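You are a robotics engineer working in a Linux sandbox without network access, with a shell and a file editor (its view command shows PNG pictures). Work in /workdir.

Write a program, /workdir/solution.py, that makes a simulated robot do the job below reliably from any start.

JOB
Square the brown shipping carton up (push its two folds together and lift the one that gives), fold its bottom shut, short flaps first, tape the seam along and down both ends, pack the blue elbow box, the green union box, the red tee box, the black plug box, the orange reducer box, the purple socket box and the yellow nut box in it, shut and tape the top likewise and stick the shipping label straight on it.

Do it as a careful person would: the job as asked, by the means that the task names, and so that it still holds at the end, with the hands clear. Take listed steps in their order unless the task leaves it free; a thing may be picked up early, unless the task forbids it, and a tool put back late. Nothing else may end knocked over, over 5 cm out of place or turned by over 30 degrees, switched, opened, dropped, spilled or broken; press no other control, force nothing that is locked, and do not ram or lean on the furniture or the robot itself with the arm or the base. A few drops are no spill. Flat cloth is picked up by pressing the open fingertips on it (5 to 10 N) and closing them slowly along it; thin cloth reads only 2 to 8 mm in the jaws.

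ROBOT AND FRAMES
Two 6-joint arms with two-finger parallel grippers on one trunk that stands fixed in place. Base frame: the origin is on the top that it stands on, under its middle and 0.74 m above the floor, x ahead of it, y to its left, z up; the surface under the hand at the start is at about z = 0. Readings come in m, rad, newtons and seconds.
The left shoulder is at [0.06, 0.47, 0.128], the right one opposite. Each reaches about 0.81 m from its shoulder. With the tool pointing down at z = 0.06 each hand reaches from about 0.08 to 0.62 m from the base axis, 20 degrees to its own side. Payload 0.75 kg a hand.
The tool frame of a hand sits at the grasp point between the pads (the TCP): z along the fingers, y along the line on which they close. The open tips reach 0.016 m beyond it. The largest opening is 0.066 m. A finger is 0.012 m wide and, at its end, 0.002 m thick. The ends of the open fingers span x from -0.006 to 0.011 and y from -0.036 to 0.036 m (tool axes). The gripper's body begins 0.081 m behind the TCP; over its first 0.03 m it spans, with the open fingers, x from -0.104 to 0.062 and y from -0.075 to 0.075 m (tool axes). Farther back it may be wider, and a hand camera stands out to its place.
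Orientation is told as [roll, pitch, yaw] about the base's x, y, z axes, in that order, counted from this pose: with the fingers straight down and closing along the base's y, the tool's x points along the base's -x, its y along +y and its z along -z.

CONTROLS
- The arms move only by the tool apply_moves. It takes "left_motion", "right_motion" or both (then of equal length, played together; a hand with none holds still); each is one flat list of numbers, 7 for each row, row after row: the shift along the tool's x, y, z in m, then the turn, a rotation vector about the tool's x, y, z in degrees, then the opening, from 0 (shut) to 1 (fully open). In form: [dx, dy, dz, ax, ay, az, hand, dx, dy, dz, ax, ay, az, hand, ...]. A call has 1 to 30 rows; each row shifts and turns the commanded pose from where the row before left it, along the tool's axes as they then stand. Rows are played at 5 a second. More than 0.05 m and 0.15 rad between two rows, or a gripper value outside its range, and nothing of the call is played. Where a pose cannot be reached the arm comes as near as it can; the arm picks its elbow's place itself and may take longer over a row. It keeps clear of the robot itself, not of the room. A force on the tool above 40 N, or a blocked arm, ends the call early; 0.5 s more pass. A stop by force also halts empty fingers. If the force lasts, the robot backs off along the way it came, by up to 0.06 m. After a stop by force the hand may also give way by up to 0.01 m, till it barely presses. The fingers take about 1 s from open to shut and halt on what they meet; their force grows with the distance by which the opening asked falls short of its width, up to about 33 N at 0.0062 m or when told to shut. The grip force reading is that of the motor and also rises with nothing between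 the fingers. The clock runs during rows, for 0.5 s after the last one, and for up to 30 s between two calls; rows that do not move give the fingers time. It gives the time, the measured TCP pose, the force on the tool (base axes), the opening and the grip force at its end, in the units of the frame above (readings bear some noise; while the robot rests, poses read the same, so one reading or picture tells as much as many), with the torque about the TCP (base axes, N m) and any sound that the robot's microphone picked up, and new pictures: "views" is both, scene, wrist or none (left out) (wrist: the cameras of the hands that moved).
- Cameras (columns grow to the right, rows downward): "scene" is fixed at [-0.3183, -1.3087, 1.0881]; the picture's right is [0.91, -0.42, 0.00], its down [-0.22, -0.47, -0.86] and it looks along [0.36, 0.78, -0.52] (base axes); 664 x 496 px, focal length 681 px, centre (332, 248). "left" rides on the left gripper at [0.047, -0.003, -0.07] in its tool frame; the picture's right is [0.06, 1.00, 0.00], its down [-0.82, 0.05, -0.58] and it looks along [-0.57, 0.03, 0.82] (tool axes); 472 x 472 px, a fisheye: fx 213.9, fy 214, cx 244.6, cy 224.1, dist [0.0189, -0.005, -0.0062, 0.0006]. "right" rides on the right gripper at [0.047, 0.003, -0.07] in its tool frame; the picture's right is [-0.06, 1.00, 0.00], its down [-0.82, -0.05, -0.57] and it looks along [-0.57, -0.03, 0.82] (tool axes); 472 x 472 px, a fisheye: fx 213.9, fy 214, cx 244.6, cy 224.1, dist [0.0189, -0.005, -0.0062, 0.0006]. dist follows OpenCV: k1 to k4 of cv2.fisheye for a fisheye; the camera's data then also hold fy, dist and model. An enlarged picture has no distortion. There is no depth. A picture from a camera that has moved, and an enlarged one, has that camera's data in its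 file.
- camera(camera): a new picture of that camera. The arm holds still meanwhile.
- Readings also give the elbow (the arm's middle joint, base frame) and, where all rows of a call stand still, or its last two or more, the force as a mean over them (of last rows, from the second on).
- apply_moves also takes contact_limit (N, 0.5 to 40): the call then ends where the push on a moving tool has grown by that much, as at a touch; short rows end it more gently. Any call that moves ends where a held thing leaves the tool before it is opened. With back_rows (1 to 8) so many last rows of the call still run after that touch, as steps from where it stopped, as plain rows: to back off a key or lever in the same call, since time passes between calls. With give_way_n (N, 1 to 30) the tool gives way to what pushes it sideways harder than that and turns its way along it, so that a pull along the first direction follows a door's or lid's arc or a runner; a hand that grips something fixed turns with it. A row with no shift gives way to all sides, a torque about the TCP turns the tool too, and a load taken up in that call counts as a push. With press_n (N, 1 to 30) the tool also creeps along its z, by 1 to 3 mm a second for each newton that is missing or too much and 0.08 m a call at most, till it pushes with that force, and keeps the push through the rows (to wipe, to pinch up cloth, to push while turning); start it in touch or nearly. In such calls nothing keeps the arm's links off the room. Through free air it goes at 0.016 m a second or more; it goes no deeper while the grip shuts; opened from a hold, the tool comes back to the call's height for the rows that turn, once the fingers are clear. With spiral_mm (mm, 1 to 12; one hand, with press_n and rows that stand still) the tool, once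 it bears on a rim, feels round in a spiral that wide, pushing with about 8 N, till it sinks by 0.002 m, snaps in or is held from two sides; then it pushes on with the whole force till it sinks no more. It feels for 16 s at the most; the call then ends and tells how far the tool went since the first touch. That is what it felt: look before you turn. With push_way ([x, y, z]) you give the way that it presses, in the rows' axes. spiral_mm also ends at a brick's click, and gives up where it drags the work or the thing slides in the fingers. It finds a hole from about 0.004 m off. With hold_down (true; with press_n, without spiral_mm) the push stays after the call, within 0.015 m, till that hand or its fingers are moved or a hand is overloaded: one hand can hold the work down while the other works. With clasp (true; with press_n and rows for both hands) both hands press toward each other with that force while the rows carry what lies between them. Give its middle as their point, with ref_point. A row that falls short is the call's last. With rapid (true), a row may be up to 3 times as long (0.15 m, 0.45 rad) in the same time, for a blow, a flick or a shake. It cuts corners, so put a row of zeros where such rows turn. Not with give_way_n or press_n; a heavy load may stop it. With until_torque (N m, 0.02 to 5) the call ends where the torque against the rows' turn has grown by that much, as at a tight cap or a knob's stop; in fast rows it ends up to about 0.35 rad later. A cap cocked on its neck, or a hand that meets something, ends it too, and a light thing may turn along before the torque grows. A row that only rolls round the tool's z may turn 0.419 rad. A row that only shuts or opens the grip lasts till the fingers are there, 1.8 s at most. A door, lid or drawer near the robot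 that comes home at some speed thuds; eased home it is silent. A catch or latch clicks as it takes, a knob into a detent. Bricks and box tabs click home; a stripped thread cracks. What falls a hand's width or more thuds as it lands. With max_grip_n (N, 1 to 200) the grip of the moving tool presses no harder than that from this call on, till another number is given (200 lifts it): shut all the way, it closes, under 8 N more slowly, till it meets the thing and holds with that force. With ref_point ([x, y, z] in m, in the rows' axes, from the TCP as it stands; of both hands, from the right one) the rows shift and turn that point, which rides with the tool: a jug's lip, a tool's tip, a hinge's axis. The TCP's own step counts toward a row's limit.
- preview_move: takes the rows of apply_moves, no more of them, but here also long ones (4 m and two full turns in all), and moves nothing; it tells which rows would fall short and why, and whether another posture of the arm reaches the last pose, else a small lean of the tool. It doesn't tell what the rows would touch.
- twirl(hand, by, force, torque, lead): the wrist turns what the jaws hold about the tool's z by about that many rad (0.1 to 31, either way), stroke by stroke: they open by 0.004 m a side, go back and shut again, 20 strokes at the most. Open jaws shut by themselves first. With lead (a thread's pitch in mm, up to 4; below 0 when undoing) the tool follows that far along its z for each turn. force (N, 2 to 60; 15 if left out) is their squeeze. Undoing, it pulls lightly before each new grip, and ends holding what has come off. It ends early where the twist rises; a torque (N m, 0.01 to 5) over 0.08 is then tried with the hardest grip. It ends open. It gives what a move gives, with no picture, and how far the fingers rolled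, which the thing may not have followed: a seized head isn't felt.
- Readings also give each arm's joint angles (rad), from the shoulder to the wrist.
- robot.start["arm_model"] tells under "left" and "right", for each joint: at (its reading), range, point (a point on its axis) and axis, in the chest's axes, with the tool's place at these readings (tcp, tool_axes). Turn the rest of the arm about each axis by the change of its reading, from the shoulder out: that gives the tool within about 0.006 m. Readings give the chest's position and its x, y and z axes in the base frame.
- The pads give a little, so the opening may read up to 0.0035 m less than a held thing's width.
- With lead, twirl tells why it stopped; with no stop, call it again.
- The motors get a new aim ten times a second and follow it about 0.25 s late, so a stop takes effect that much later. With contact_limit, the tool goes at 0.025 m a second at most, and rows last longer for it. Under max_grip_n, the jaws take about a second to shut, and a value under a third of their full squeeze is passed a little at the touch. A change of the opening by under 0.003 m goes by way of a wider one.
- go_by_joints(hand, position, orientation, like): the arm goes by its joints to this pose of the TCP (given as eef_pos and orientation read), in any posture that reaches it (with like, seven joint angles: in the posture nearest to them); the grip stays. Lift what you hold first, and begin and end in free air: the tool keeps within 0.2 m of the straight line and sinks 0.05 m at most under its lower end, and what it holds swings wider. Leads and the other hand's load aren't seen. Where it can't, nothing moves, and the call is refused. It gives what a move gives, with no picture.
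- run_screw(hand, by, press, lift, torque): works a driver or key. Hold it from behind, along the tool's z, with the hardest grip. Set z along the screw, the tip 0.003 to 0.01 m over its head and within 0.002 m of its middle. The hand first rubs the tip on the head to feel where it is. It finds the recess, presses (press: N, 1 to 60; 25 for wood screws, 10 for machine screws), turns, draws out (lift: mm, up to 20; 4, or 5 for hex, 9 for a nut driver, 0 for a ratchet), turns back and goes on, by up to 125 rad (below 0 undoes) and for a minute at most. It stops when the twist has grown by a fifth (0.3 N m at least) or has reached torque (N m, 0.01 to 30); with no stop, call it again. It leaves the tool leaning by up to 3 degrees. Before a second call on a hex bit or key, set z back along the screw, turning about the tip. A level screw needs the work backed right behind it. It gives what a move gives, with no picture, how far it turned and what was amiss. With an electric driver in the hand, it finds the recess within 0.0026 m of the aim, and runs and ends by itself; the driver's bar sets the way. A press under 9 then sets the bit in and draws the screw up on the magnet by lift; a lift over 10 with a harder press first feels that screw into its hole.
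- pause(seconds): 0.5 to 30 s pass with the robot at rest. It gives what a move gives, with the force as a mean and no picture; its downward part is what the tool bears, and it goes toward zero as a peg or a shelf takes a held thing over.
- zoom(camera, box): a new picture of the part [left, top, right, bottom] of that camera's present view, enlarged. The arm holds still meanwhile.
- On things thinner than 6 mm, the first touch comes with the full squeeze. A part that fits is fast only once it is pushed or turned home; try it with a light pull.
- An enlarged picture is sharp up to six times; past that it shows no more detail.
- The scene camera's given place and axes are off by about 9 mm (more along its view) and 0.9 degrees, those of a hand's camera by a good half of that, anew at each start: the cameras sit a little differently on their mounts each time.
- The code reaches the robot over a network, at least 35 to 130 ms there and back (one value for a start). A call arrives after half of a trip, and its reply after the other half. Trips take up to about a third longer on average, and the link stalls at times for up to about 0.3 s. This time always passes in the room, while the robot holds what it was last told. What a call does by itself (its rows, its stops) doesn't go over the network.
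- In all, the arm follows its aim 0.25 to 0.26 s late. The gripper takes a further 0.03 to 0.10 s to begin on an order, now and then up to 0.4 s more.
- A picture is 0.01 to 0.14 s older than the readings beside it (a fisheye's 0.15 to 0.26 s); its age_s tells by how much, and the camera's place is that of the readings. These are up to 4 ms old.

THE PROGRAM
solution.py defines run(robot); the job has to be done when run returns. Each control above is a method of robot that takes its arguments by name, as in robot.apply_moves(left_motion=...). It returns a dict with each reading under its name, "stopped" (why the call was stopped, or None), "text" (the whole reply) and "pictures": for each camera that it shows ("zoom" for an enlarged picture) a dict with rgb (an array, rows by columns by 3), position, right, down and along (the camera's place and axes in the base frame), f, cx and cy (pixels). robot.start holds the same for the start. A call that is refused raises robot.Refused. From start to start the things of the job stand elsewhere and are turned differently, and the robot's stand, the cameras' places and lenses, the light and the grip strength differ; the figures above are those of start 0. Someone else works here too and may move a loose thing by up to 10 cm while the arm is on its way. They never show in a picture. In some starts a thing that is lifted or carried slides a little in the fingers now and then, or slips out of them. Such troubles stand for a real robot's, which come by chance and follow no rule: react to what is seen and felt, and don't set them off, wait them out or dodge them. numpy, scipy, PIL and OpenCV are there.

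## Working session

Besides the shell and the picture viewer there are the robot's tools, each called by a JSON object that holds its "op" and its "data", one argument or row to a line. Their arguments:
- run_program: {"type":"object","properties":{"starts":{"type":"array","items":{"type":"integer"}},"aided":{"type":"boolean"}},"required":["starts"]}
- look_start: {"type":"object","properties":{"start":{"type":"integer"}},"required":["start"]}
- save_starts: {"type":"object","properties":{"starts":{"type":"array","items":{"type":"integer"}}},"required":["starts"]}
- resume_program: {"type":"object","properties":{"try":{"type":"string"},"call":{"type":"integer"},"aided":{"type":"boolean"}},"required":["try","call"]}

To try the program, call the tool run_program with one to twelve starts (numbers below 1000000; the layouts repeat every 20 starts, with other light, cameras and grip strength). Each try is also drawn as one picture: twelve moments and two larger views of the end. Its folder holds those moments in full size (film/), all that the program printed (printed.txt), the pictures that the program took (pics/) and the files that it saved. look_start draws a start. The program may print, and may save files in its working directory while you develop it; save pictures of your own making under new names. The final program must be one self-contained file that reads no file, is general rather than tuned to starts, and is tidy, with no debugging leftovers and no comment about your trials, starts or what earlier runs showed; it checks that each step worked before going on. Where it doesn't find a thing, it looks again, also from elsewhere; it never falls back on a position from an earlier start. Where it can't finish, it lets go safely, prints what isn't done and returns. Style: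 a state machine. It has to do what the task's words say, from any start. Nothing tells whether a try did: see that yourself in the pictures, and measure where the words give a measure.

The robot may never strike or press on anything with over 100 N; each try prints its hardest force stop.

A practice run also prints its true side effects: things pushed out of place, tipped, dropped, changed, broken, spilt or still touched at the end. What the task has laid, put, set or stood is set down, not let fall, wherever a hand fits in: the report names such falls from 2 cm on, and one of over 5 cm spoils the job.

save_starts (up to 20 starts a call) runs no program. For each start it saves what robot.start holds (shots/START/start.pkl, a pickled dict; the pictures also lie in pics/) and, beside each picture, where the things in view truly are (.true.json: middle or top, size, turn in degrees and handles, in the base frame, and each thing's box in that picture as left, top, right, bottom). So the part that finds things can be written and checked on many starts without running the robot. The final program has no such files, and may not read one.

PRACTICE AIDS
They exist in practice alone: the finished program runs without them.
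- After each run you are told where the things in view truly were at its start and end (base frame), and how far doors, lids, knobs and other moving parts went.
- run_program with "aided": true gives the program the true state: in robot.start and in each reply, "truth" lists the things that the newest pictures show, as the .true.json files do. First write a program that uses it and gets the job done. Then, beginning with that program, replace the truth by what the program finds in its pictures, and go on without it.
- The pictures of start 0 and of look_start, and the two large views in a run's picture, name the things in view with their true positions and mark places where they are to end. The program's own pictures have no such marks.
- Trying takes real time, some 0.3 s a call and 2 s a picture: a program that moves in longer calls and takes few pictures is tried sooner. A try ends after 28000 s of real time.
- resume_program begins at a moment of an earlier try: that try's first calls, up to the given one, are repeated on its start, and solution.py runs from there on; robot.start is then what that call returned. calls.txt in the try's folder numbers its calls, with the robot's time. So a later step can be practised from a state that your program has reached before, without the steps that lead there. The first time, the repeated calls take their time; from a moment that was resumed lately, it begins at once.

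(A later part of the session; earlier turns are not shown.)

```bash
cd /workdir; cat src/f_arms.py
```

```text
# ---------------------------------------------------------------- moving the arms

Pose = collections.namedtuple("Pose", "p R opening", defaults=(None, None, None))
TIP_AT = np.array([0.003, 0, TIP])
GUN_FLATNESS = 0.48  # carried flatter than this, the gun twists out of true by its own weight


def tip_pose(point, R, opening=None):
    """The pose that brings the middle of the fingertips to a point."""
    return Pose(point - R @ TIP_AT, R, opening)


def shifted(pose, shift):
    return pose._replace(p=pose.p + shift)


def between(a, b, t):
    return Pose(a.p + t * (b.p - a.p), a.R @ rot(t * rotvec(a.R.T @ b.R)), b.opening)


def steps_between(a, b, step, angle):
    return max(1, int(np.ceil(max(norm(b.p - a.p) / step, norm(rotvec(a.R.T @ b.R)) / angle) - 1e-6)))


def joint_leg(a, b, step):
    """Postures from a to b; where the wrist straightens, it alone moves, since its roll is not defined there."""
    corners = [a, b]
    if a[4] * b[4] < 0:
        straight, bend = a + (b - a) * a[4] / (a[4] - b[4]), np.eye(6)[4] * np.sign(a[4])
        corners = [a, straight + min(0.2, abs(a[4])) * bend, straight - min(0.2, abs(b[4])) * bend, b]
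    parts = [np.linspace(u, v, int(np.abs((v - u) * [2, 2, 1.7, 0.9, 1, 0.7]).max() / step) + 2)[1:]
             for u, v in zip(corners, corners[1:])]
    return np.vstack(parts)


def gun_slopes(centres):
    """From the balls round the gun: how far its nose points up, and how flat it lies (each up to one)."""
    return unit(centres[:, 1] - centres[:, 0])[:, 2], np.abs(unit(centres[:, -1] - centres[:, -2])[:, 2])


class Room:
    """What one arm has to keep clear of."""

    def __init__(self, arms, hand, ignore=(), touch=(), other=True):
        """Things, or (thing, part) pairs, can be ignored; those to touch concern all but the fingers and their load."""
        belief, self.hand = arms.belief, hand
        self.opening = max(arms.opening[hand], arms.width(hand))
        self.carried, self.base = arms.carried(hand), belief.base(hand)
        solids, self.touched = ARM_BASE[hand] + ARM_BASE[OTHER[hand]] + POLE + arms.keep_out, []
        for name in belief.things():
            if name not in belief.holder and name not in ignore:
                own = [solid for i, solid in enumerate(belief.solids([name])) if (name, i) not in ignore]
                self.touched += range(len(solids), len(solids) + len(own)) if name in touch else []
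                solids = solids + own
        self.halves = np.array([solid.half for solid, _, _ in solids])
        self.axes = np.hstack([R for _, R, _ in solids])
        self.origins = np.concatenate([p @ R for _, R, p in solids])
        self.walls, self.guard, self.has_gun = arms.walls, arms.guard, belief.held_by(hand) == "gun"
        self.other = arms.balls(OTHER[hand])[None] if other else None

    def balls(self, q, opening=None):
        balls = arm_balls(self.hand, q, self.opening if opening is None else opening, self.carried)
        balls[..., :3] = balls[..., :3] @ self.base[0].T + self.base[1]
        return balls

    def guard_gaps(self, balls):
        """The robot will not bring a hand into a cylinder round its own shoulder."""
        balls = balls[:, UPPER_BALLS:LOAD.start]
        away = balls[..., :3] - SHOULDER[self.hand]
        outside = np.stack([np.linalg.norm(away[..., :2], axis=2) - self.guard, away[..., 2]], axis=2)
        return (distance_outside(outside) - balls[..., 3]).min(axis=1)

    def gaps(self, q, opening=None, on_bench=False):
        """The least free space round the arm in each of an array of true postures."""
        balls = self.balls(q, opening)
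        centres, radii = balls[..., :3], balls[..., 3]
        outside = np.abs(centres @ self.axes - self.origins).reshape(*radii.shape, -1, 3) - self.halves
        gaps = distance_outside(outside) - radii[..., None]
        gaps[:, :UPPER_BALLS, :len(ARM_BASE[self.hand])] = 1
        gaps[:, :, :2 * len(ARM_BASE[self.hand]) + len(POLE)] -= 0.008
        gaps[:, FINGERS, self.touched] = gaps[:, LOAD, self.touched] = 1
        above = centres[..., 2] - radii
        if on_bench:
            above[:, FINGERS] = above[:, LOAD] = 1
        least = [gaps.min(axis=(1, 2)), above.min(axis=1),
                 ((self.walls - centres[..., :2]).min(axis=2) - radii).min(axis=1),
                 ball_gaps(balls[:, :ARM_BALLS - 2], balls[:, ARM_BALLS:]), self.guard_gaps(balls)]
        if self.has_gun and not on_bench:
            nose, flatness = gun_slopes(centres[:, LOAD])
            least.append(0.022 + 0.15 * (GUN_FLATNESS - 0.14 * ramp(nose, 0.05, 0.5) - flatness))
        if self.other is not None:
            least.append(ball_gaps(balls, self.other))
        return np.min(least, axis=0)

    def hazard(self, path):
        """The gun is best carried by a short way, low over the bench, and hanging: held nose up it can topple in the pads."""
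        load = self.balls(np.vstack([joint_leg(a, b, 0.1) for a, b in zip(path, path[1:])]))[:, LOAD, :3]
        (_, y, z), (nose, flatness) = load.mean(axis=1).T, gun_slopes(load)
        return (1 + 4 * z + 4 * ramp(y, -0.48, -0.62) + ramp(nose, -0.3, 0.4) * (1 + 10 * ramp(flatness, 0.2, 0.5))).sum()

    def route(self, start, goal, rng):
        paths = []
        while len(paths) < (10 if self.has_gun else 1) and paths.count(None) < 3:
            paths.append(self.any_route(start, goal, rng))
        return min(filter(None, paths), key=self.hazard, default=None) if self.has_gun else paths[0]

    def any_route(self, start, goal, rng):
        """Corners of a clear path in joint space (a two-sided random tree, then shortened), or None."""
        end_gaps = self.gaps(np.array([start, goal]))

        def clear(a, b):
            q = joint_leg(a, b, 0.07)
            needed = np.minimum.reduce([np.full(len(q), 0.022)] + [
                gap - 0.002 + 0.03 * np.abs(q - end).max(axis=1) for end, gap in zip((start, goal), end_gaps)])
            return all((self.gaps(q[k::3]) >= needed[k::3]).all() for k in range(min(3, len(q))))

        def branch(tree, k):
            return (branch(tree, tree[k][1]) if k else []) + [tree[k][0]]

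        def nearest(tree, q):
            return int(np.argmin([np.abs(node - q).sum() for node, _ in tree]))

        if clear(start, goal):
            return [start, goal]
        trees = [[(start, 0)], [(goal, 0)]]
        for k in range(700):
            tree, far = trees[k % 2], trees[1 - k % 2]
            aim = start + (goal - start) * rng.random() + rng.normal(size=6) * [0.5, 0.4, 0.4, 0.7, 0.7, 0.9] * (0.6 + k / 250)
            parent = nearest(tree, aim)
            stride = aim - tree[parent][0]
            q = tree[parent][0] + stride * min(1, rng.choice([0.25, 0.6, 1.5]) / np.abs(stride).max())
            if joint_margin(q) < 0.08 or q[2] < 0.35 or abs(q[4]) < 0.2 or not clear(tree[parent][0], q):
                continue
            tree.append((q, parent))
            joint = nearest(far, q)
            if clear(q, far[joint][0]):
                path = branch(tree, len(tree) - 1) + branch(far, joint)[::-1]
                return self.shorten(path[::-1] if k % 2 else path, clear)
        return None

    @staticmethod
    def shorten(path, clear):
        short, i = [path[0]], 0
        while i < len(path) - 1:
            i = next(j for j in range(len(path) - 1, i, -1) if j == i + 1 or clear(path[i], path[j]))
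            short.append(path[i])
        for _ in range(2):
            for i in range(1, len(short) - 1):
                q = (2 * short[i] + short[i - 1] + short[i + 1]) / 4
                if abs(q[4]) > 0.2 and clear(short[i - 1], q) and clear(q, short[i + 1]):
                    short[i] = q
        return short


Choice = collections.namedtuple("Choice", "score start postures openings option")


class Arms:
    """Moves the true hands: the reading errors and the joints' lag are allowed for."""

    def __init__(self, robot, belief):
        self.robot, self.belief, self.reply = robot, belief, robot.start
        self.rng = np.random.default_rng(0)
        self.walls, self.guard, self.keep_out = np.array([0.665, 0.585]), 0.115, []
        self.opening = {h: min(FULL_OPENING, self.reply[h + "_width"]) for h in HANDS}
        self.command, self.aim, self.way, self.adrift = {}, {}, {}, set()
        self.heard, self.held_width, self.shunned = "", {}, []
        self.take(self.reply)
        for h in HANDS:
            self.start_from_reading(h)

    def take(self, reply):
        self.reply = {k: v for k, v in reply.items() if k != "pictures"}
        self.heard += reply.get("text") or ""
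        for h in HANDS:
            joints = read_joints(reply, h)
            exact = inverse(h, *read_pose(reply, h), joints)
            self.belief.note_posture(h, joints if exact is None or np.abs(exact - joints).max() > 0.02 else exact)
            self.belief.set(h + " fingers", [max(0, reply[h + "_width"])], [0.0003])

    def settle(self, hand, picture):
        """A hand camera's picture tells where the arm has come to rest."""
        R = frame(picture["along"], np.array(picture["down"], float)) @ CAMERA_AXES[hand].T
        q = inverse(hand, np.array(picture["position"]) - R @ CAMERA_AT[hand], R, self.belief.read[hand])
        if q is not None and np.abs(q - self.belief.read[hand]).max() < 0.2:
            self.belief.note_posture(hand, q)

    def start_from_reading(self, hand):
        self.command[hand] = read_pose(self.reply, hand)
        self.aim[hand], self.way[hand] = self.belief.read[hand].copy(), np.zeros(6)
        self.adrift.add(hand)

    def width(self, hand):
        return self.reply[hand + "_width"]

    def posture(self, hand):
        """The true posture that an arm aims at."""
        return self.aim[hand] + self.belief.joint_error(hand, self.aim[hand])

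    def pose_of(self, hand, q):
        p, R = forward(hand, q)
        base_R, base_p = self.belief.base(hand)
        return Pose(base_R @ p + base_p, base_R @ R, self.opening[hand])

    def pose(self, hand):
        return self.pose_of(hand, self.posture(hand))

    def held_back(self, hand):
        """Where the TCP is less where it aims: a few millimetres in free air, more against something."""
        return forward(hand, self.belief.read[hand])[0] - forward(hand, self.aim[hand])[0]

    def postures_for(self, hand, pose):
        base_R, base_p = self.belief.base(hand)
        return postures(hand, (pose.p - base_p) @ base_R, base_R.T @ pose.R)

    def solve(self, hand, pose, near):
        q = min(self.postures_for(hand, pose), key=lambda q: np.abs(q - near).sum(), default=None)
        return None if q is None or np.abs(q - near).max() > 1.6 else q

    def carried(self, hand):
        """Balls round what a hand holds, in its tool frame."""
        balls = []
        for name, holder in self.belief.holder.items():
            if holder == hand and name in CARRIED_BALLS:
                state, own = self.belief[name], CARRIED_BALLS[name]
                balls.append(np.column_stack([state[:3] + own[:, :3] @ attitude(state).T, own[:, 3]]))
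        return balls

    def balls(self, hand):
        balls = arm_balls(hand, self.belief.true_joints(hand), self.width(hand), self.carried(hand))[0]
        base_R, base_p = self.belief.base(hand)
        balls[:, :3] = balls[:, :3] @ base_R.T + base_p
        return balls

    def limit_margin(self, hand, q):
        """Room to the joints' limits, to a stretched elbow and, with the gun, to what the shoulder can lift."""
        q = np.atleast_2d(q) - self.belief[hand][OFFSET]
        margins = [joint_margin(q).min(), q[:, 2].min() - 0.3]
        if self.belief.held_by(hand) == "gun":
            margins.append(0.2 * (SHOULDER_TORQUE - gravity_torques(hand, q, MASS["gun"])[:, 1].max()))
        return min(margins)

    def rate(self, hand, options, room, count, least=0.001):
        """So many of the best usable ways to play one of the options (cost, poses, ...), the best first."""
        hopes, choices, here = [], [], self.posture(hand)
        for option in options:
            cost, poses = option[:2]
            for path in self.postures_for(hand, Pose(np.array([pose.p for pose in poses]), np.array([pose.R for pose in poses]))):
                margin = min(self.limit_margin(hand, path), np.abs(path[:, 4]).min() - 0.06)
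                if margin > 0.03 and np.abs(np.diff(path, axis=0)).max(initial=0) < 1.6:
                    failed = sum(ramp(np.abs(path - q).max(axis=1).min(), 0.6, 0.15) for h, q in self.shunned if h == hand)
                    hopes.append((min(margin / 0.2, 1), cost + 0.01 * np.abs(path[0] - here).sum() + 0.2 * failed, path, option))
        for ease, cost, path, option in sorted(hopes, key=lambda hope: hope[1] - hope[0]):
            if len(choices) >= count and choices[count - 1].score >= ease - cost:
                break
            openings = np.array([pose.opening or 0.0 for pose in option[1]])
            if self.belief.held_by(hand):
                openings = np.maximum(openings, self.width(hand))
            gap = room.gaps(path, openings, on_bench=True).min()
            if gap > least:
                choices.append(Choice(min(ease, gap / 0.02) - cost, path[0], path, openings, option))
                choices.sort(key=lambda choice: -choice.score)
        return choices[:count]

    def choose(self, options, ignore=(), touch=(), other=True):
        """The best choice for each hand that has options; two hands' poses are paired off and must stay apart."""
        def rank(pair):
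            scores = [choice.score for choice, _ in pair]
            return min(scores) + 0.3 * max(scores)

        alone, choices, solid = len(options) == 1, {}, slice(LOAD.start if "label" in self.belief.holder else None)
        for h in sorted(options, reverse=True):
            room = Room(self, h, ignore, touch, other=other and alone)
            choices[h] = [(choice, room.balls(choice.postures, choice.openings)[:, solid])
                          for choice in self.rate(h, options[h], room, 1 if alone else 10)]
            if not choices[h]:
                raise NoWay(f"the {h} arm has no way to do this")
            if alone:
                return {h: choices[h][0][0]}
        best = -np.inf, None
        for pair in sorted(itertools.product(*(choices[h] for h in HANDS)), key=rank, reverse=True):
            gap = ball_gaps(*(balls for _, balls in pair)).min() if rank(pair) + 0.6 > best[0] else 0
            if gap > 0:
                best = max(best, (rank(pair) + 0.6 * min(1, gap / 0.015), pair), key=lambda scored: scored[0])
        if best[1] is None:
            raise NoWay("the arms have no way to do this together")
        return {h: choice for h, (choice, _) in zip(HANDS, best[1])}

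    def play(self, plans, **options):
        """Run rows of (true posture, opening) for one or both hands. Tells whether they ran to their end."""
        count = max(len(plan) for plan in plans.values())
        rows, ways = [], {h: self.way[h] for h in plans}
        last = {h: (Pose(*self.command[h]), self.aim[h]) for h in plans}
        for k in range(count):
            row = {}
            for h, plan in plans.items():
                q, opening = plan[min(k, len(plan) - 1)]
                aim = q - self.belief.joint_error(h, q - self.belief[h][OFFSET])
                ways[h] = np.clip(ways[h] + (aim - last[h][1]) / 0.002, -1, 1)
                lag = joint_lag(gravity_torques(h, aim, self.belief.load[h]), ways[h])
                row[h] = Pose(*forward(h, aim - lag), opening), aim, ways[h]
            parts = max(steps_between(last[h][0], row[h][0], 0.047, 0.145) for h in plans)
            rows += [{h: (between(last[h][0], row[h][0], i / parts), *row[h][1:]) for h in plans}
                     for i in range(1, parts + 1)]
            last = row
        for first in range(0, len(rows), 30):
            motions = {h + "_motion": [] for h in plans}
            for row in rows[first:first + 30]:
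                for h, (pose, self.aim[h], self.way[h]) in row.items():
                    p, R = self.command[h]
                    numbers = np.r_[(pose.p - p) @ R, rotvec(R.T @ pose.R) / DEG, np.clip(pose.opening / FULL_OPENING, 0, 1)]
                    motions[h + "_motion"] += np.round(numbers, 7).tolist()
                    self.command[h], self.opening[h] = pose[:2], pose.opening
            self.take(self.robot.apply_moves(views="none", **motions, **options))
            astray = [h for h in plans if norm(self.held_back(h)) > 0.06
                      or np.abs(self.belief.read[h] - self.aim[h]).max() > 0.6]
            if self.reply["stopped"] or astray:
                for h in HANDS if self.reply["stopped"] else plans:
                    self.start_from_reading(h)
                self.check_loads()
                return False
        self.check_loads()
        return True

    def hold(self, name, hand, spread):
        self.belief.take_up(name, hand, spread)
        self.held_width[hand] = self.width(hand)

    def check_loads(self):
        for h in HANDS:
            name = self.belief.held_by(h)
            if name and self.width(h) < self.held_width[h] - 0.012:
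                raise Slipped(name)

    def follow(self, step=0.02, must=True, **paths):
        """Move on straight lines through true poses; both hands' lists are played stage by stage together."""
        now = {h: self.pose(h) for h in paths}
        near = {h: self.posture(h) for h in paths}
        plans = {h: [] for h in paths}
        for stage in itertools.zip_longest(*paths.values(), fillvalue=Pose()):
            goals = {h: Pose(*(old if new is None else new for old, new in zip(now[h], pose)))
                     for h, pose in zip(paths, stage)}
            count = max(steps_between(now[h], goals[h], step, 0.04 + 3.5 * step) for h in paths)
            for h in paths:
                for i in range(1, count + 1):
                    pose = between(now[h], goals[h], i / count)
                    near[h] = self.solve(h, pose, near[h])
                    if near[h] is None or joint_margin(near[h] - self.belief[h][OFFSET]) < 0.012:
                        raise Trouble(f"the {h} arm cannot follow the path")
                    plans[h].append((near[h], pose.opening))
            now = goals
        done = self.play(plans)
        if must and not done:
            raise Trouble("a move was stopped: " + str(self.reply["stopped"]))
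        return done

    def shun_postures(self):
        """What has just failed is better tried from other postures."""
        self.shunned += [(h, self.posture(h)) for h in HANDS]

    def learn_from_jam(self, hand):
        """A hand that falls short next to its own shoulder has to stay farther from it."""
        room = Room(self, hand)
        gap = room.guard_gaps(room.balls(self.posture(hand)))[0]
        if gap < 0.015:
            self.guard += max(gap, 0) + 0.004

    def grip(self, **openings):
        self.play({h: [(self.posture(h), opening)] * 2 for h, opening in openings.items()})

    def pause(self, seconds):
        self.take(self.robot.pause(seconds=seconds))

    def regain(self, hand):
        """After a stop the robot's own aim is not known exactly; this sets it anew."""
        q = self.aim[hand]
        p, R = forward(hand, q - joint_lag(gravity_torques(hand, q, self.belief.load[hand]), np.zeros(6)))
        state = as_state(p, R @ FINGERS_DOWN)
        like = np.insert(q * ([-1, 1, 1, -1, 1, -1] if hand == "left" else 1), 2, 0)
        try:
            self.take(self.robot.go_by_joints(hand=hand, position=p.tolist(), orientation=state[[4, 5, 3]].tolist(),
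                                              like=like.tolist()))
        except self.robot.Refused:
            return
        self.command[hand] = p, R
        self.adrift.discard(hand)
        if self.reply["stopped"]:
            self.start_from_reading(hand)

    def rows_along(self, hand, path, pace):
        dense = np.vstack([path[:1]] + [joint_leg(a, b, 0.02) for a, b in zip(path, path[1:])])
        _, _, tcp, frames = links(hand, dense)
        turned = np.linalg.norm(np.diff(frames[5], axis=0), axis=(1, 2)) / np.sqrt(2)
        effort = np.max([np.linalg.norm(np.diff(tcp, axis=0), axis=1) / 0.04, turned / 0.135,
                         np.abs(np.diff(dense, axis=0)).max(axis=1) / 0.19], axis=0) / pace
        clock = np.r_[0, np.cumsum(effort)]
        count = int(clock[-1]) + 2
        speed = np.minimum(1, np.minimum(np.arange(count), np.arange(count)[::-1]) * 0.6 + 0.5)
        times = np.cumsum(speed) / speed.sum() * clock[-1]
        return np.column_stack([np.interp(times, clock, column) for column in dense.T])

    def travel(self, pace=1.0, ignore=(), **goals):
        """Bring one or both arms to true postures by planned paths that touch nothing."""
        for _ in range(3):
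            for h in goals:
                if h in self.adrift and Room(self, h, ignore).gaps(self.posture(h))[0] > 0.012:
                    self.regain(h)
            if all(self.run_plan(plan) for plan in self.plan(goals, pace, ignore)):
                short = [h for h in goals if norm(self.held_back(h)) > 0.012 + 0.03 * self.belief.load[h]]
                if not short:
                    return
                for h in short:
                    self.start_from_reading(h)
        raise Trouble("an arm did not arrive")

    def run_plan(self, plan):
        """Play rows of postures. Arms that meet something go back a little the way they came."""
        plan = {h: np.vstack([self.posture(h), rows]) for h, rows in plan.items()}
        done = self.play({h: [(q, self.opening[h]) for q in rows[1:]] for h, rows in plan.items()})
        stopped = self.reply["stopped"]
        if stopped:
            reached = {h: np.abs(rows - self.posture(h)).sum(axis=1).argmin() for h, rows in plan.items()}
            self.play({h: [(q, self.opening[h]) for q in plan[h][:max(k, 1)][::-1][:4]] for h, k in reached.items()})
            if "upper arm" in stopped:
                self.walls[1] -= 0.01
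            raise Trouble("an arm met something on its way")
        return done

    def plan(self, goals, pace, ignore):
        """Rows for the arms in turn, or for both at once where they stay well apart."""
        for order in itertools.permutations(goals):
            plans, rooms = {}, {}
            for h in order:
                rooms[h] = Room(self, h, ignore)
                if plans:
                    rooms[h].other = rooms[OTHER[h]].balls(goals[OTHER[h]])
                path = rooms[h].route(self.posture(h), goals[h], self.rng)
                if path is None:
                    break
                plans[h] = self.rows_along(h, np.array(path), pace)
            else:
                if len(plans) == 2:
                    k = np.arange(max(len(rows) for rows in plans.values()))
                    gaps = ball_gaps(*(rooms[h].balls(plans[h][np.minimum(k, len(plans[h]) - 1)]) for h in HANDS))
                    if gaps.min() >= min(0.04, gaps[0], gaps[-1]):
                        return [plans]
                return [{h: plans[h]} for h in order]
        raise NoPath("no clear path")
```

```bash
cd /workdir; cat src/z_dev.py; cat dev/mock2.py | head -150
```

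```text
# ================================================================ development hooks (not in the final program)
import json, os, pickle, re, time, traceback, copyreg
from scipy.optimize import least_squares
np.set_printoptions(precision=3, suppress=True, linewidth=250)
PRE = 'brown shipping carton'


class Spy:
    def __init__(s, robot):
        s.r = robot; s.start = robot.start; s.Refused = robot.Refused; s.truth = {}; s.base = 0; s.t = robot.start.get('time_s', 0); s.n = 0; s.note(robot.start); s.pics = 0
    def note(s, r):
        for t in r.get('truth') or []: s.truth[t['name']] = dict(t, n=s.n)
        s.t = r.get('time_s', s.t)
    def __getattr__(s, k):
        f = getattr(s.r, k)
        def g(**a):
            s.n += 1
            try: r = f(**a)
            except s.Refused as e: say('REFUSED', k, str(e)[:200]); raise
            if k == 'apply_moves' and D.job and type(s.r).__name__ != 'Mock':
                with open('ft.txt', 'a') as ft:
                    for h in HANDS:
                        if h + '_motion' in a: print(s.n, int(h == 'right'), D.job.belief.load[h], *read_joints(r, h), *D.job.arms.way[h].round(2), *r[h + '_contact_force'], *r[h + '_ft_torque'], file=ft)
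            s.note(r); s.pics += k in ('camera', 'zoom')
            extra = [l for l in (r.get('text') or '').split('\n') if l and not l.startswith(('left', 'right', 'chest', 'time', 'stops so far', 'hardest press'))] if k not in ('camera', 'zoom') else []
            if r.get('stopped') or extra: say('   ', k, 'STOP' if r.get('stopped') else '', r.get('stopped') or '', ' / '.join(extra)[:260])
            return r
        return g


class D:
    spy = job = log = None; cfg = {}; looks = 0; start = 0


def say(*a):
    if D.log is None: return
    print('#%d t%.0f' % (D.spy.n, D.spy.t), *a, file=D.log, flush=True)


def mm(v): return (np.asarray(v) * 1000).round().astype(int)


def true_name(n):
    if n in BOXES: return next((k for k in D.spy.truth if k.startswith(n) and k.endswith('box')), None)
    return {'gun': 'red tape gun', 'feeder': 'label feeder', 'label': 'shipping label'}.get(n)


def carton_truth(since):
    T = {n: t for n, t in D.spy.truth.items() if n.startswith(PRE) and t['n'] >= since}; a = None; fl = []
    for n, t in sorted(T.items()):
        if n.endswith('wall'): a = 180 - t['now'] if 'back' in n else t['now']
        if n.endswith('flap') and abs(t['now']) > 1.5: fl.append('%s%s%d' % (n[22], n.split()[4][0].upper(), round(t['now'])))
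    c = T.get(PRE); w = {n.split()[3]: np.array(t['centre']) for n, t in T.items() if n.endswith('wall')}
    if c: w['front'] = np.array(c['centre'])
    mid = (w['front'] + w['back']) / 2 if 'front' in w and 'back' in w else (w['left'] + w['right']) / 2 if 'left' in w and 'right' in w else None
    return 'TRUE %s yaw%s tilt%s a%s %s' % (None if mid is None else mm(mid), c and c['yaw'], c and c['tilt'], a and round(a), ' '.join(fl))


def carton_text(b):
    c = b['carton']; return 'carton %s %s sk%.0f up%s' % (mm(c[:3]), (c[3:6] / DEG).round().astype(int), c[6] / DEG, (c[7:11] / DEG).round().astype(int))


def draw(view, match, path):
    im = np.clip(view.rgb * 205, 0, 255).astype('u1'); k = 0
    for o in getattr(match, 'outlines', []):
        n = len(o.point)
        if o.view is view:
            for u, a, c in zip(view.pixels(o.point), match.matched[k:k + n], match.counted[k:k + n]):
                cv2.circle(im, tuple((u * 16).astype(int)), 17, (0, 255, 0) if a else (255, 0, 0) if c else (255, 0, 255), -1, cv2.LINE_AA, 4)
        k += n
    cv2.putText(im, os.path.basename(path)[:-4], (4, 16), 0, 0.55, (255, 255, 0), 2)
    cv2.imwrite(path, im[..., ::-1], [cv2.IMWRITE_JPEG_QUALITY, 88])


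def wrap_method(cls, name, after=None, before=None):
    f = getattr(cls, name)
    def g(self, *a, **k):
        ctx = before(self, *a, **k) if before else None
        r = f(self, *a, **k)
        if after: after(self, r, ctx, *a, **k)
        return r
    setattr(cls, name, g)


def before_study(e, views, *a, **k):
    D.looks += 1
    if D.cfg.get('save', 1):
        os.makedirs('looks', exist_ok=True)
        pickle.dump((e.belief.__dict__, [(v.camera, v.packed, v.balls, v.white) for v in views], a, k, (e.tumbled, e.unsure, e.doubts, e.stowed, e.floors), D.spy.truth), open('looks/%03d.pkl' % D.spy.n, 'wb'))
    return time.process_time()


def after_study(e, m, t0, views, *a, **k):
    b = e.belief; since = D.spy.n - len(views) + 1; out = []
    for n in b.things():
        s, g = m.tally(n)
        if s >= 8 or g >= 8:
            t = D.spy.truth.get(true_name(n)); err = ''
            if t and t['n'] >= since and n != 'feeder':
                d = b.pose(n)[0] - t['centre']
                if norm(d) > 0.012 or n in b.holder: err = str(mm(d)).replace(' ', ',').replace(',,', ',').replace(',,', ',')
            if err or g < 0.7 * s or n == 'carton': out.append('%s %d/%d%s' % (n[:3] if n in THINGS else n[0] + 'f', g, s, err))
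    say('look', ''.join(v.camera[0] for v in views), '%.1fs' % (time.process_time() - t0), ' '.join(out), 'UNSURE %s' % sorted(e.unsure) if e.unsure else '')
    if m.tally('carton')[0] > 40 and D.job.state not in ('survey', 'pack') and len(views) > 1: say('     ', carton_text(b), '|', carton_truth(since))
    if D.cfg.get('save', 1):
        for v in views: draw(v, m, 'looks/%03d_%s.jpg' % (D.spy.n, v.camera[0]))


def after_view(e, v, ctx, camera, picture):
    v.packed = dict(picture, rgb=cv2.imencode('.png', picture['rgb'], [cv2.IMWRITE_PNG_COMPRESSION, 1])[1])


def roller_text():
    t = D.spy.truth.get('red tape gun'); b = D.job.belief
    if D.job.state != 'tape' or not t or t['n'] < D.spy.n or 'gun' not in b.holder: return ''
    Gexp = b.pose('gun')[1]; h = np.array(t['handles'][0]) - t['centre']
    def res(w):
        G = rot(w) @ Gexp
        return [*((G @ [-0.093, -0.017, 0] - h) / 0.0005), (np.degrees(np.arccos(G[2, 2])) - t['tilt']) / 0.3, (np.abs(G[2]) @ t['size'] - (t['foot_top_z'][1] - t['foot_top_z'][0])) / 0.0005, *(w / 0.3), w @ Gexp[:, 0] / 0.02]
    G = rot(least_squares(res, np.zeros(3)).x) @ Gexp; P = t['centre'] + G @ ROLLER
    w = {n.split()[3]: np.array(x['centre']) for n, x in D.spy.truth.items() if n.endswith('wall') and x['n'] >= D.spy.n}; c = D.spy.truth.get(PRE)
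    if c and c['n'] >= D.spy.n: w['front'] = np.array(c['centre'])
    mid = (w['front'] + w['back']) / 2 if 'front' in w and 'back' in w else (w['left'] + w['right']) / 2 if 'left' in w and 'right' in w else b['carton'][:3]
    R = turn(2, b['carton'][3]); return 'roller%s rot%s' % (mm((P - mid) @ R - 0.0527 * Z), (rotvec(R.T @ G @ GUN_UPRIGHT.T) / DEG).round().astype(int))


def after_follow(a, r, ctx, *args, **k):
    hs = [h for h in HANDS if h in k]
    say('  ', getattr(D, 'stage', ''), roller_text(), ' '.join('%s%s w%.0f' % (h[0], mm(a.held_back(h)), a.width(h) * 1000) for h in hs), carton_truth(D.spy.n) if D.cfg.get('truth') else '')


def script_run(self, *names, _run=Script.run, **k):
    for n in names:
        D.stage = n; _run(self, n, **k); D.stage = ''
        if n in D.cfg.get('snap', ()): snap(n)


def snap(tag, camera='scene', at=None, radius=0.22):
    e = D.job.eyes; v = e.close_up(D.job.belief.pose('carton')[0] + 0.03 * Z if at is None else at, radius, camera); os.makedirs('looks', exist_ok=True)
    draw(v, None, 'looks/%03d_%s.jpg' % (D.spy.n, tag.replace(' ', '_'))); say('      snap', tag, carton_truth(D.spy.n))


def job_step(self, _step=Job.step):
    say('=====', self.state, 'cpu %.0f pics %d real %.0f' % (time.process_time(), D.spy.pics, time.time() - D.t0))
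    if self.state in D.cfg.get('stop', ()) or time.time() - D.t0 > D.cfg.get('cap', 1e9): self.state = 'done'; return
    _step(self)
    checkpoint(self)


def checkpoint(job):
    own = lambda o: {k: v for k, v in o.__dict__.items() if k not in ('robot', 'belief', 'arms', 'eyes', 'whole', 'keep_out')}
    whole = {c: (v.packed, v.white) for c, v in job.eyes.whole.items()}
    pickle.dump((D.spy.n, D.spy.t, own(job), own(job.arms), own(job.eyes), job.belief.__dict__, whole), open('ck_%03d_%s.pkl' % (D.spy.n, job.state), 'wb'))


def migrate(job):
    job.__dict__.setdefault('edge_hop', 0.011)
    b = job.belief
    if len(b['label']) == 6: del b.slot['label']; b.set('label', np.zeros(9), np.zeros(9)); b.absent.add('label')
    job.open_steps = [s + ' straight and flat' * (s == 'stick the label on') for s in job.open_steps]
    if job.eyes.sealed: b['carton'][7:11] = 89.5 * DEG; job.eyes.doubts = []


def unpack(p): return dict(p, rgb=cv2.imdecode(p['rgb'], 1))


def run(robot):
    m = re.search(r'start(\d+)', os.getcwd()); D.start = int(m.group(1)) if m else getattr(robot, 'number', 0); D.t0 = time.time()
    D.cfg = json.load(open('/workdir/tmp/cfg.json')); D.log = open('log.txt', 'w'); D.spy = spy = Spy(robot)
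    if not hasattr(D, 'wrapped'):
        D.wrapped = 1
        if type(robot).__name__ != 'Mock': wrap_method(Eyes, 'study', after_study, before_study); wrap_method(Eyes, 'view', after_view)
        wrap_method(Eyes, 'seek', lambda e, r, c, n, v: r and say('   found', n, mm(e.belief[n][:3]), (e.belief[n][3:6] / DEG).round()))
        wrap_method(Arms, 'follow', after_follow)
        wrap_method(Labelling, 'label_faults', lambda j, r, *a: say('   label', np.round(r, 4), j.belief['label'], D.spy.truth.get('shipping label')))
        wrap_method(Taping, 'pick_gun', lambda j, *a: say('   grasp', j.arms.reply.get('right_grasp_force')))
        wrap_method(Taping, 'tape_cover', lambda j, r, *a: say('   cover', np.round(r, 2)))
        wrap_method(Handwork, 'go', before=lambda j, ch: say('  go', ' '.join('%s %.2f %s q%s' % (h[0], c.score, str([np.round(x, 2).tolist() if isinstance(x, (float, np.ndarray)) else x for x in c.option[2]]) if len(c.option) > 2 else '', c.start.round(1)) for h, c in ch.items())))
        wrap_method(Job, 'after', before=lambda j, t: say('TROUBLE', ' < '.join('%s:%d' % (f.name, f.lineno) for f in traceback.extract_tb(__import__('sys').exc_info()[2])[::-1] if f.name not in ('g', 'step')), '::', __import__('sys').exc_info()[1]))
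        wrap_method(Surveying, 'find_side_wall', lambda j, *a: say('   wall', j.arms.walls))
        wrap_method(Turning, 'choose_place', lambda j, r, c, jobs, up, *a: say('   place', jobs, r, [float(round(j.ease(x, r, up), 2)) for x in jobs], '%.1fs' % (time.process_time() - c)), lambda *a: time.process_time())
        wrap_method(Squaring, 'flat_place', lambda j, r, c: say('   flat place', place_of(j.belief['carton']), r))
        Script.run = script_run; Job.step = job_step
        exec(open('/workdir/dev/extra.py').read(), globals())
    resumed = robot.start.get('time_s', 1) > 0
    if resumed:
        spy.n, spy.t, j, a, e, b, whole = pickle.load(open('/workdir/tmp/resume_%d.pkl' % D.start, 'rb')); spy.start = a['reply']
    D.job = job = Job(spy)
    if resumed:
        job.__dict__.update(j); job.arms.__dict__.update(a); job.eyes.__dict__.update(e); job.belief.__dict__.update(b); migrate(job); job.failures.clear(); job.rounds = collections.Counter(); job.eyes.__dict__.setdefault('sealed', False); job.eyes.stowed = job.packed
        for c, (p, w) in whole.items():
            v = job.eyes.whole[c] = View(unpack(p), c, job.belief, np.zeros((0, 4)), w); v.packed = p
            if c != 'scene': v.in_tool = CAMERA_AXES[c]
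        job.state = D.cfg.get('state', job.state)
    try: job.run()
    except Exception as x: say('CRASH', repr(x)[:200], ' < '.join('%s:%s:%d' % (os.path.basename(f.filename)[:3], f.name, f.lineno) for f in traceback.extract_tb(x.__traceback__)[::-1])); print('CRASH', repr(x)[:200])
    say('END cpu %.0f pics %d real %.0f' % (time.process_time(), spy.pics, time.time() - D.t0), dict(job.failures))
exec(open("/workdir/dev/mocklib.py").read())
for n in map(int,sys.argv[1:]):
    os.makedirs(f'/workdir/tmp/mock/s{os.environ.get("MSEED",0)}/start{n}',exist_ok=True); os.chdir(f'/workdir/tmp/mock/s{os.environ.get("MSEED",0)}/start{n}'); t=time.process_time()
    r=Mock(n); print('--',n,end=' '); run(r); print('t%.0f cpu%.0f pics%d calls%d'%(r.t,time.process_time()-t,D.spy.pics,D.spy.n),dict(D.job.failures),flush=True)
```

```bash
cd /workdir; grep -n "GUN\|ROLL" src/c_things.py | head -30; grep -n "CARRIED_BALLS" -A6 src/c_things.py | head -30; sed -n 1,114p src/a_geometry.py | grep -n "^def \|^class " ; grep -n "def solids" -A14 src/d_belief.py; grep -n "def let_go" -B14 -A12 src/d_belief.py; cat dev/mocklib.py
```

```text
135:ROLL, ROLLER = np.array([0.035, 0.0095, 0]), np.array([0.1415, -0.0495, 0])
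136:ROLLER_RADIUS, GUN_WIDTH = 0.012, 0.058
165:                      (cylinder(0.053, 0.048, "tape"), ROLL),
166:                      (cylinder(0.037, 0.054, "red"), ROLL),
167:                      (cylinder(ROLLER_RADIUS + 0.001, 0.049, "tape", 12), ROLLER),
168:                      (cylinder(ROLLER_RADIUS - 0.001, 0.052, "black", 12), ROLLER))
170:GUN_CORNERS = np.vstack([solid.corners + place for solid, place in zip(MODELS["gun"].solids, MODELS["gun"].places)])
176:                                 *([*(ROLL + 0.024 * heading(azimuth)), 0.038] for azimuth in range(0, 360, 72)),
177:                                 [0.1, -0.025, 0, 0.028], *([*ROLLER[:2], z, 0.013] for z in (-0.016, 0.016))])
173:CARRIED_BALLS = {name: np.array([[-0.013, 0, 0, 0.029], [0.013, 0, 0, 0.029]]) for name in BOXES}
174:CARRIED_BALLS["label"] = np.array([[0, 0.03, 0.008, 0.04], [0, 0.08, -0.006, 0.045]])
175:CARRIED_BALLS["gun"] = np.array([[-0.138, -0.017, 0, 0.02], [-0.1, -0.017, 0, 0.02],
176-                                 *([*(ROLL + 0.024 * heading(azimuth)), 0.038] for azimuth in range(0, 360, 72)),
177-                                 [0.1, -0.025, 0, 0.028], *([*ROLLER[:2], z, 0.013] for z in (-0.016, 0.016))])
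178-
179-
180-def fixture(centre, size, lean=0.0):
181-    return cuboid(*size, ""), turn(1, lean), np.array(centre, float)
27:class Trouble(Exception):
35:class Slipped(Trouble):
43:class NoWay(Trouble):
47:class NoPath(Trouble):
53:def norm(v):
57:def unit(v):
62:def wrap(angle, period=2 * np.pi):
66:def rot(vector):
70:def rotvec(R):
74:def turn(axis, angle):
85:def cross(a, b):
89:def frame(z, y):
96:def heading(azimuth, pitch=0.0):
102:def azimuth_of(v):
106:def distance_outside(excess):
111:def ramp(value, zero, one):
151:    def solids(self, names):
152-        return [part for name in names for part in zip(MODELS[name].solids, *self.parts(name))]
153-
154-    @contextlib.contextmanager
155-    def supposing(self):
156-        """Whatever is changed within is taken back afterwards."""
157-        before, kept = self.snapshot(), (dict(self.holder), dict(self.load), set(self.absent))
158-        try:
159-            yield
160-        finally:
161-            self.restore(before)
162-            self.holder, self.load, self.absent = kept
163-
164-    def snapshot(self):
165-        return self.mean.copy(), self.cov.copy()
71-        p, i = self[name][:3], self.slot[name].start + np.arange(4)
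72-        shift, sight = np.cross(twists[:3].T, p).T + twists[3:], p - eye
73-        G = np.vstack([shift - np.outer(sight / min(sight[2], -0.3 * norm(sight)), shift[2]), twists[2]]) * [[1], [1], [0], [1]]
74-        shared = G @ self.cov
75-        self.cov[i, :] += shared
76-        self.cov[:, i] += shared.T
77-        self.cov[np.ix_(i, i)] += shared @ G.T
78-
79-    def take_up(self, name, hand, spread):
80-        """From now on a thing's state is told in a hand's tool frame."""
81-        (p, R), (tool_p, tool_R) = self.pose(name), self.tool(hand)
82-        self.set(name, as_state((p - tool_p) @ tool_R, tool_R.T @ R), spread)
83-        self.holder[name], self.load[hand] = hand, MASS.get(name, 0.0)
84-
85:    def let_go(self, name, spread):
86-        self.set(name, as_state(*self.pose(name)), spread)
87-        self.load[self.holder.pop(name)] = 0.0
88-
89-    def held_by(self, hand):
90-        return next((name for name, holder in self.holder.items() if holder == hand and name in THINGS), None)
91-
92-    def spread(self, name):
93-        return np.sqrt(np.diag(self.cov)[self.slot[name]])
94-
95-    def note_posture(self, hand, q):
96-        """The part of an arm's error that no model explains fades as its joints travel."""
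97-        keep = np.exp(-np.abs(q - self.read[hand]).sum() / 1.5)
"""kinematic mock: python3 dev/mock2.py start..."""
import sys,os,glob,json,pickle
os.environ['OPENBLAS_NUM_THREADS']='1'
for _f in sorted(glob.glob('/workdir/src/[a-z]_*.py')): exec(compile(open(_f).read(),_f,'exec'))
class Refused(Exception): pass
class Mock:
    mock=1; Refused=Refused
    def __init__(s,n):
        s.number=n; s.start=pickle.load(open(f'/workdir/shots/{n}/start.pkl','rb')); s.q={h:read_joints(s.start,h) for h in HANDS}; s.cmd={h:read_pose(s.start,h) for h in HANDS}; s.o={h:0.066 for h in HANDS}; s.t=0
    def reply(s):
        r={'stopped':None,'text':'heard: rip snap' if D.job.state=='tape' else '','time_s':s.t}
        for h in HANDS:
            q=D.job.arms.aim[h]; p,R=forward(h,q); st=as_state(p,R@FINGERS_DOWN); w=s.o[h]; fn=[f.name for f in traceback.extract_stack()]
            if w<0.001:
                held=D.job.belief.held_by(h)
                w=0.04 if held in BOXES or 'pick_box' in fn and h=='left' else 0 if held=='label' else 0.022 if held=='gun' or 'pick_gun' in fn and h=='right' else 0.003 if 'stand_up' in fn else 0
            r.update({h+'_eef_pos':p,h+'_orientation':st[[4,5,3]],h+'_width':w,h+'_contact_force':[0,-25,0],h+'_joint angles':np.insert(q*([-1,1,1,-1,1,-1] if h=='left' else 1),2,0)})
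        return r
    def apply_moves(s,**k):
        for h in HANDS:
            if h+'_motion' in k:
                m=np.reshape(k[h+'_motion'],(-1,7)); assert len(m)<=30 and np.linalg.norm(m[:,:3],axis=1).max()<=0.05 and np.linalg.norm(m[:,3:6],axis=1).max()*DEG<=0.15; s.o[h]=m[-1,6]*0.066; n=len(m)
        s.t+=n*0.2+0.6; return s.reply()
    def pause(s,seconds): s.t+=seconds; return s.reply()
    def go_by_joints(s,**k): return s.reply()
class Yes(Match):
    def confirms(s,*a,**k): return True
    def tally(s,*a,**k): return 100,100
def mstudy(s,views,**k): D.spy.pics+=len(views); s.unsure.clear(); return Yes()
def msurvey(j):
    n=D.start; T={}; rng=np.random.default_rng(n+100*int(os.environ.get('MSEED',0))); b=j.belief
    for f in glob.glob(f'/workdir/shots/{n}/pics/*.true.json'): T.update({t['name']:t for t in json.load(open(f))['things']})
    for h in HANDS: b[h][:]=rng.normal(size=30)*ARM_SPREAD*0.8
    L=T['shipping label']; y=L['yaw']; b.set('feeder',[*(np.array(L['centre'])+0.026*heading(y+90))[:2],0.0365,y*DEG,0,0],JUST_FOUND)
    g=T.get('red tape gun',dict(centre=[0.4,-0.45,0.029],yaw=rng.uniform(-13,22))); b.set('gun',[*g['centre'],g['yaw']*DEG,0,0],JUST_FOUND)
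    c=T[PRE]; m=np.array(c['centre'])+0.075*heading(c['yaw']); b.set('carton',lying_carton(m,c['yaw']*DEG,2*DEG),np.full(15,0.001))
    far=placed(rim(0.37,0.254,0),place_of(b['carton']))[:,0].max(); b.set('leaflet',[max(0.47,far+0.015,*[t['centre'][0]+0.05 for n_,t in T.items() if n_.endswith('box') and t['centre'][1]<0.25]),0.03,0,0,0,30*DEG],JUST_FOUND)
    for k,name in enumerate(BOXES):
        t=next((t for n_,t in T.items() if n_.startswith(name) and n_.endswith('box')),None)
        if t: b.set(name,[*t['centre'],t['yaw']*DEG,0,0],JUST_FOUND)
    for name in BOXES:
        if name not in b:
            b.set(name,[0.1,0.25,0.018,1,0,0],JUST_FOUND); b[name][[0,1,3]]=j.free_spots(name,[plot(BENCH_MIDDLE,0,0.1,0.1)])[0]*[1,1,DEG]
    j.arms.walls[1]=[.63,.585,.635,.585,.585,.635,.635,.635,.605,.635,.635,.585,.635,.635,.635,.585,.685,.628,.635,.585][n]-0.002
    j.rest(*HANDS)
snap=lambda *a,**k:None
Eyes.look=Eyes.close_up=lambda s,*a,**k:None; Eyes.study=mstudy; Job.survey=msurvey; Job.label_on_feeder=lambda *a:False; Handwork.bear_down=lambda *a,**k:None
exec(open('/workdir/dev/mock_extra.py').read())

def setup(n,place=(0.33,0,-62),upright=False,upper=(0,0,0,0)):
    os.makedirs('/workdir/tmp/mock/x',exist_ok=True); os.chdir('/workdir/tmp/mock/x'); D.start=n; D.spy=Spy(Mock(n)); D.job=j=Job(D.spy); msurvey(j); b=j.belief
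    for h in HANDS: b[h][:]=0
    b.absent.update(BOXES); j.goal_place=np.array(place,float)
    b.set('carton',np.r_[place[:2],ON_BOTTOM if upright else ON_FLAPS,place[2]*DEG,0,0,88*DEG,np.array(upper)*DEG,np.full(4,90*DEG*upright)],np.full(15,1e-3)); return j
def why(j,h,stages,ignore=(),touch=('carton',)):
    a=j.arms; names=[(n,k) for n,ps in stages.items() for k in range(len(ps))]; poses=[p for ps in stages.values() for p in ps]; room=Room(a,h,ignore,touch,other=False); out=[]
    for q in a.postures_for(h,poses[0]):
        path=[q]
        for p in poses[1:]:
            path.append(a.solve(h,p,path[-1]))
            if path[-1] is None: break
        if path[-1] is None: out.append('lost@%s%d'%names[len(path)-1]); continue
        P=np.array(path); m=np.minimum(P-JOINT_LOW,JOINT_HIGH-P); m[:,2]=np.minimum(m[:,2],P[:,2]-0.3); m=np.column_stack([m,np.abs(P[:,4])-0.06]); i,k=np.unravel_index(m.argmin(),m.shape)
        g=room.gaps(P,np.array([p.opening or 0 for p in poses]),True); out.append('m%.2f j%d@%s%d g%d@%s%d'%(m.min(),k,*names[i],g.min()*1000,*names[g.argmin()]))
    return ' | '.join(out) or 'out of reach'
def loadck(run,name):
    n=int(run.split('start')[1]); f=sorted(glob.glob(f'/workdir/runs/{run}/ck_*{name}*.pkl'))[0]
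    os.makedirs('/workdir/tmp/mock/x',exist_ok=True); os.chdir('/workdir/tmp/mock/x'); D.start=n; D.spy=Spy(Mock(n%20)); D.job=job=Job(D.spy)
    _,_,j,a,e,b,whole=pickle.load(open(f,'rb')); job.__dict__.update(j); job.arms.__dict__.update(a); job.eyes.__dict__.update(e); job.belief.__dict__.update(b); job.eyes.stowed=job.packed
    return job
def show(j):
    for n in j.belief.things():
        if n in THINGS: print(n,mm(j.belief.pose(n)[0]),(j.belief[n][3:6]/DEG).round(),end='; ')
    print('walls',j.arms.walls)
Taping.tape_cover=lambda s,v:[1,1,1]
def worst(j,h,q,opening,ignore=(),touch=('carton',)):
    room=Room(j.arms,h,ignore,touch,other=False); b=j.belief
    names=['base']*(6+len(POLE))+['keep']*len(j.arms.keep_out)+[(n,i) for n in b.things() if n not in b.holder and n not in ignore for i in range(len(MODELS[n].solids)) if (n,i) not in ignore]
    balls=room.balls(q,opening); c,r=balls[...,:3],balls[...,3]
    g=distance_outside(np.abs(c@room.axes-room.origins).reshape(*r.shape,-1,3)-room.halves)-r[...,None]; g[:,:UPPER_BALLS,:3]=1; g[:,FINGERS,room.touched]=g[:,LOAD,room.touched]=1
    i,k,s=np.unravel_index(g.argmin(),g.shape); return 'pose%d ball%d %s %d'%(i,k,names[s],g.min()*1000)
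def why2(j,h,stages,ignore=(),touch=('carton',)):
    a=j.arms; names=[(n,k) for n,ps in stages.items() for k in range(len(ps))]; poses=[p for ps in stages.values() for p in ps]; room=Room(a,h,ignore,touch,other=False); out=[]
    op=np.array([p.opening or 0 for p in poses]); op=np.maximum(op,a.width(h)) if j.belief.held_by(h) else op
    for P in a.postures_for(h,Pose(np.array([p.p for p in poses]),np.array([p.R for p in poses]))):
        m=np.minimum(P-JOINT_LOW,JOINT_HIGH-P); m[:,2]=np.minimum(m[:,2],P[:,2]-0.3); m=np.column_stack([m,np.abs(P[:,4])-0.06]); i,k=np.unravel_index(m.argmin(),m.shape)
        g=room.gaps(P,op,True); out.append('m%.2f j%d@%s%d step%.1f g%d@%s%d (%s)'%(m.min(),k,*names[i],np.abs(np.diff(P,axis=0)).max(),g.min()*1000,*names[g.argmin()],worst(j,h,P,op,ignore,touch)))
    return ' | '.join(out) or 'out of reach '+str([names[k] for k,p in enumerate(poses) if not a.postures_for(h,p)])
```

```bash
cd /workdir; grep -n "def lay_down" -A32 src/j_boxes.py; grep -n "dropped" src/*.py; grep -n "def ease" -B3 -A40 src/n_turning.py; cat build.sh mk.sh
```

```text
207:    def lay_down(self, name, hand):
208-        """Lower a held thing onto whatever is under it, and let go."""
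209-        pose, balls = self.arms.pose(hand), self.arms.balls(hand)[LOAD]
210-        solids = self.belief.solids([n for n in self.belief.things() if n in THINGS and n not in self.belief.holder])
211-        drop = min(min(ball[2], cast(ball[:3], -Z[None], solids)[0][0]) - ball[3] for ball in balls)
212-        self.arms.follow(step=0.01, must=False, **{hand: [Pose(pose.p - max(0, drop) * Z)]})
213-        self.belief.let_go(name, JUST_FOUND)
214-        self.arms.grip(**{hand: FULL_OPENING})
215-        self.withdraw(hand)
216-
217-    def box_gap(self, name, plots):
218-        p, R = self.belief.pose(name)
219-        return gaps_to(p + MODELS[name].solids[0].corners @ R.T, plots).min()
220-
221-    def clear_boxes(self, needed):
222-        """Carry away every box that lies on the needed plots."""
223-        for _ in range(2 * len(BOXES)):
224-            name = self.belief.held_by("left")
225-            if name is None:
226-                loose = [n for n in BOXES if n not in self.packed]
227-                in_the_way = [n for n in loose if self.box_gap(n, needed) < 0.002]
228-                if not in_the_way:
229-                    return
230-                name = max(in_the_way, key=lambda n: self.belief[n][1])
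231-            self.take_box_aside(name, needed)
232-        raise Trouble("the bench does not get clear")
233-
234-
src/m_tape.py:46:        if "gun" not in self.dropped and (self.gun_home is None or norm(belief.pose("gun")[0] - self.gun_left_at) > 0.025):
src/m_tape.py:96:        self.dropped.add("gun")
src/m_tape.py:102:        self.dropped.discard("gun")
src/y_job.py:13:        self.side, self.taped, self.dropped = "bottom", set(), set()
src/y_job.py:181:        self.dropped.add(name)
63-    def upright(self):
64-        return bool(self.belief["carton"][2] < (ON_BOTTOM + ON_FLAPS) / 2)
65-
66:    def ease(self, job, place, upright):
67-        """The planner's score for packing, turning, folding or taping with the carton at a place; -1 if there is no way."""
68-        belief = self.belief
69-        with belief.supposing():
70-            if job == "turn":
71-                belief["carton"][:] = standing_carton(place, upright, 90, 90)
72-                return self.ease_of_carrying(place, (1, -1)) + 0.2
73-            if job == "pack":
74-                belief["carton"][:] = standing_carton(place, upright, SPLAYED)
75-                return self.ease_of_packing() + 0.25
76-            if job == "fold":
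77-                steps = [(self.creasing, self.CREASES, (0, 0), SHORT_FLAPS),
78-                         (self.straddling, self.STRADDLES, (0, CREASED), UPPER_FLAPS)]
79-            else:
80-                steps = [(self.stroking, self.STROKES, (SPRUNG_BACK, TUCKED), UPPER_FLAPS)]
81-                belief["gun"][:], belief.holder["gun"] = GUN_HELD, "right"
82-            scores = []
83-            for maker, variants, folds, flaps in steps:
84-                belief["carton"][:] = standing_carton(place, upright, *folds)
85-                scores.append(self.score(maker, variants, [*flaps, *BOXES], ["carton"]))
86-            return min(scores)
87-
88:    def ease_of_carrying(self, place, ways):
89-        """The planner's score for carrying the carton to a place by one of the ways; with none, for taking it up there."""
90-        with self.belief.supposing():
91-            if not ways:
92-                self.belief["carton"][:] = standing_carton(place, False)
93-            ignore = CARTON_PARTS + (self.packed if ways else list(BOXES))
94-            return max(self.score(self.clasping, self.clasps(way, place), ignore) for way in ways or (0,))
95-
96-    def choose_place(self, jobs, upright, ways=(), wanted=0.75):
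97-        """Find where the carton stands free and suits the first of the jobs, and the others too if possible."""
98-        obstacles = self.obstacles() + self.belief.solids([n for n in BOXES if ways and n not in self.packed])
99-        outline = np.vstack([rim(2 * END, 2 * HALF, z) for z in (0.01, 0.06)]
100-                            + [rim(2 * END, 2 * HALF + 2 * FLAP - 0.02, 0.11)] * upright)
101-        ranked = []
102-        grid = itertools.product(np.arange(0.29, 0.38, 0.02), np.arange(-0.06, 0.11, 0.02), range(-74, -33, 4))
103-        for place in map(np.array, grid):
104-            gap = gaps_to(placed(outline, place), obstacles).min()
105-            if gap > 0.01:
106-                ranked.append((0.1 * norm((place - WORK_PLACE) / [0.04, 0.05, 10]) + 25 * max(0, 0.03 - gap), place))
107-        best = np.inf, None
108-        for cost, place in sorted(ranked, key=lambda r: r[0])[:200]:
109-            for weight, job in zip((3, 1, 1.5), jobs):
110-                if cost < best[0]:
111-                    cost += weight * max(0, wanted - self.ease(job, place, upright))
112-            if cost < best[0]:
113-                carrying = self.ease_of_carrying(place, ways)
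114-                cost += 12 if carrying == -1 else 2 * max(0, 0.4 - carrying)
115-            best = min(best, (cost, place), key=lambda r: r[0])
116-        if best[0] > 12:
117-            raise Trouble("there is no room to work on the carton")
118-        return best[1]
119-
120-    def suit_carton_to(self, *jobs):
121-        """Shift the carton if the first of the jobs is hard to do where it stands, or has proved so."""
122-        place, upright = place_of(self.belief["carton"]), self.upright()
123-        ease = self.ease(jobs[0], place, upright)
124-        if ease < (0.45 if jobs[0] == "tape" else 0.35) or self.cramped:
125-            goal = self.choose_place(jobs[:1] if self.cramped else jobs, upright, (0,), 0.95 if self.cramped else 0.75)
126-            if self.cramped or self.ease(jobs[0], goal, upright) > ease + 0.15:
127-                self.cramped = False
128-                self.carry_carton(goal, (0,))
#!/bin/bash
# build.sh [dev]
cd /workdir
if [ "$1" = dev ]; then (echo "import os; os.environ['OPENBLAS_NUM_THREADS']='1'"; cat src/[a-z]_*.py) > solution.py; else cat src/[a-y]_*.py | grep -v "match.outlines = outlines" > solution.py; fi
python3 -m py_compile solution.py && wc -l solution.py
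#!/bin/bash
# mk.sh tries : dev build with fewer tries
cd /workdir; ./build.sh dev >/dev/null; sed -i "s/TRIES = [0-9]*/TRIES = ${1:-2}/" solution.py; date
```

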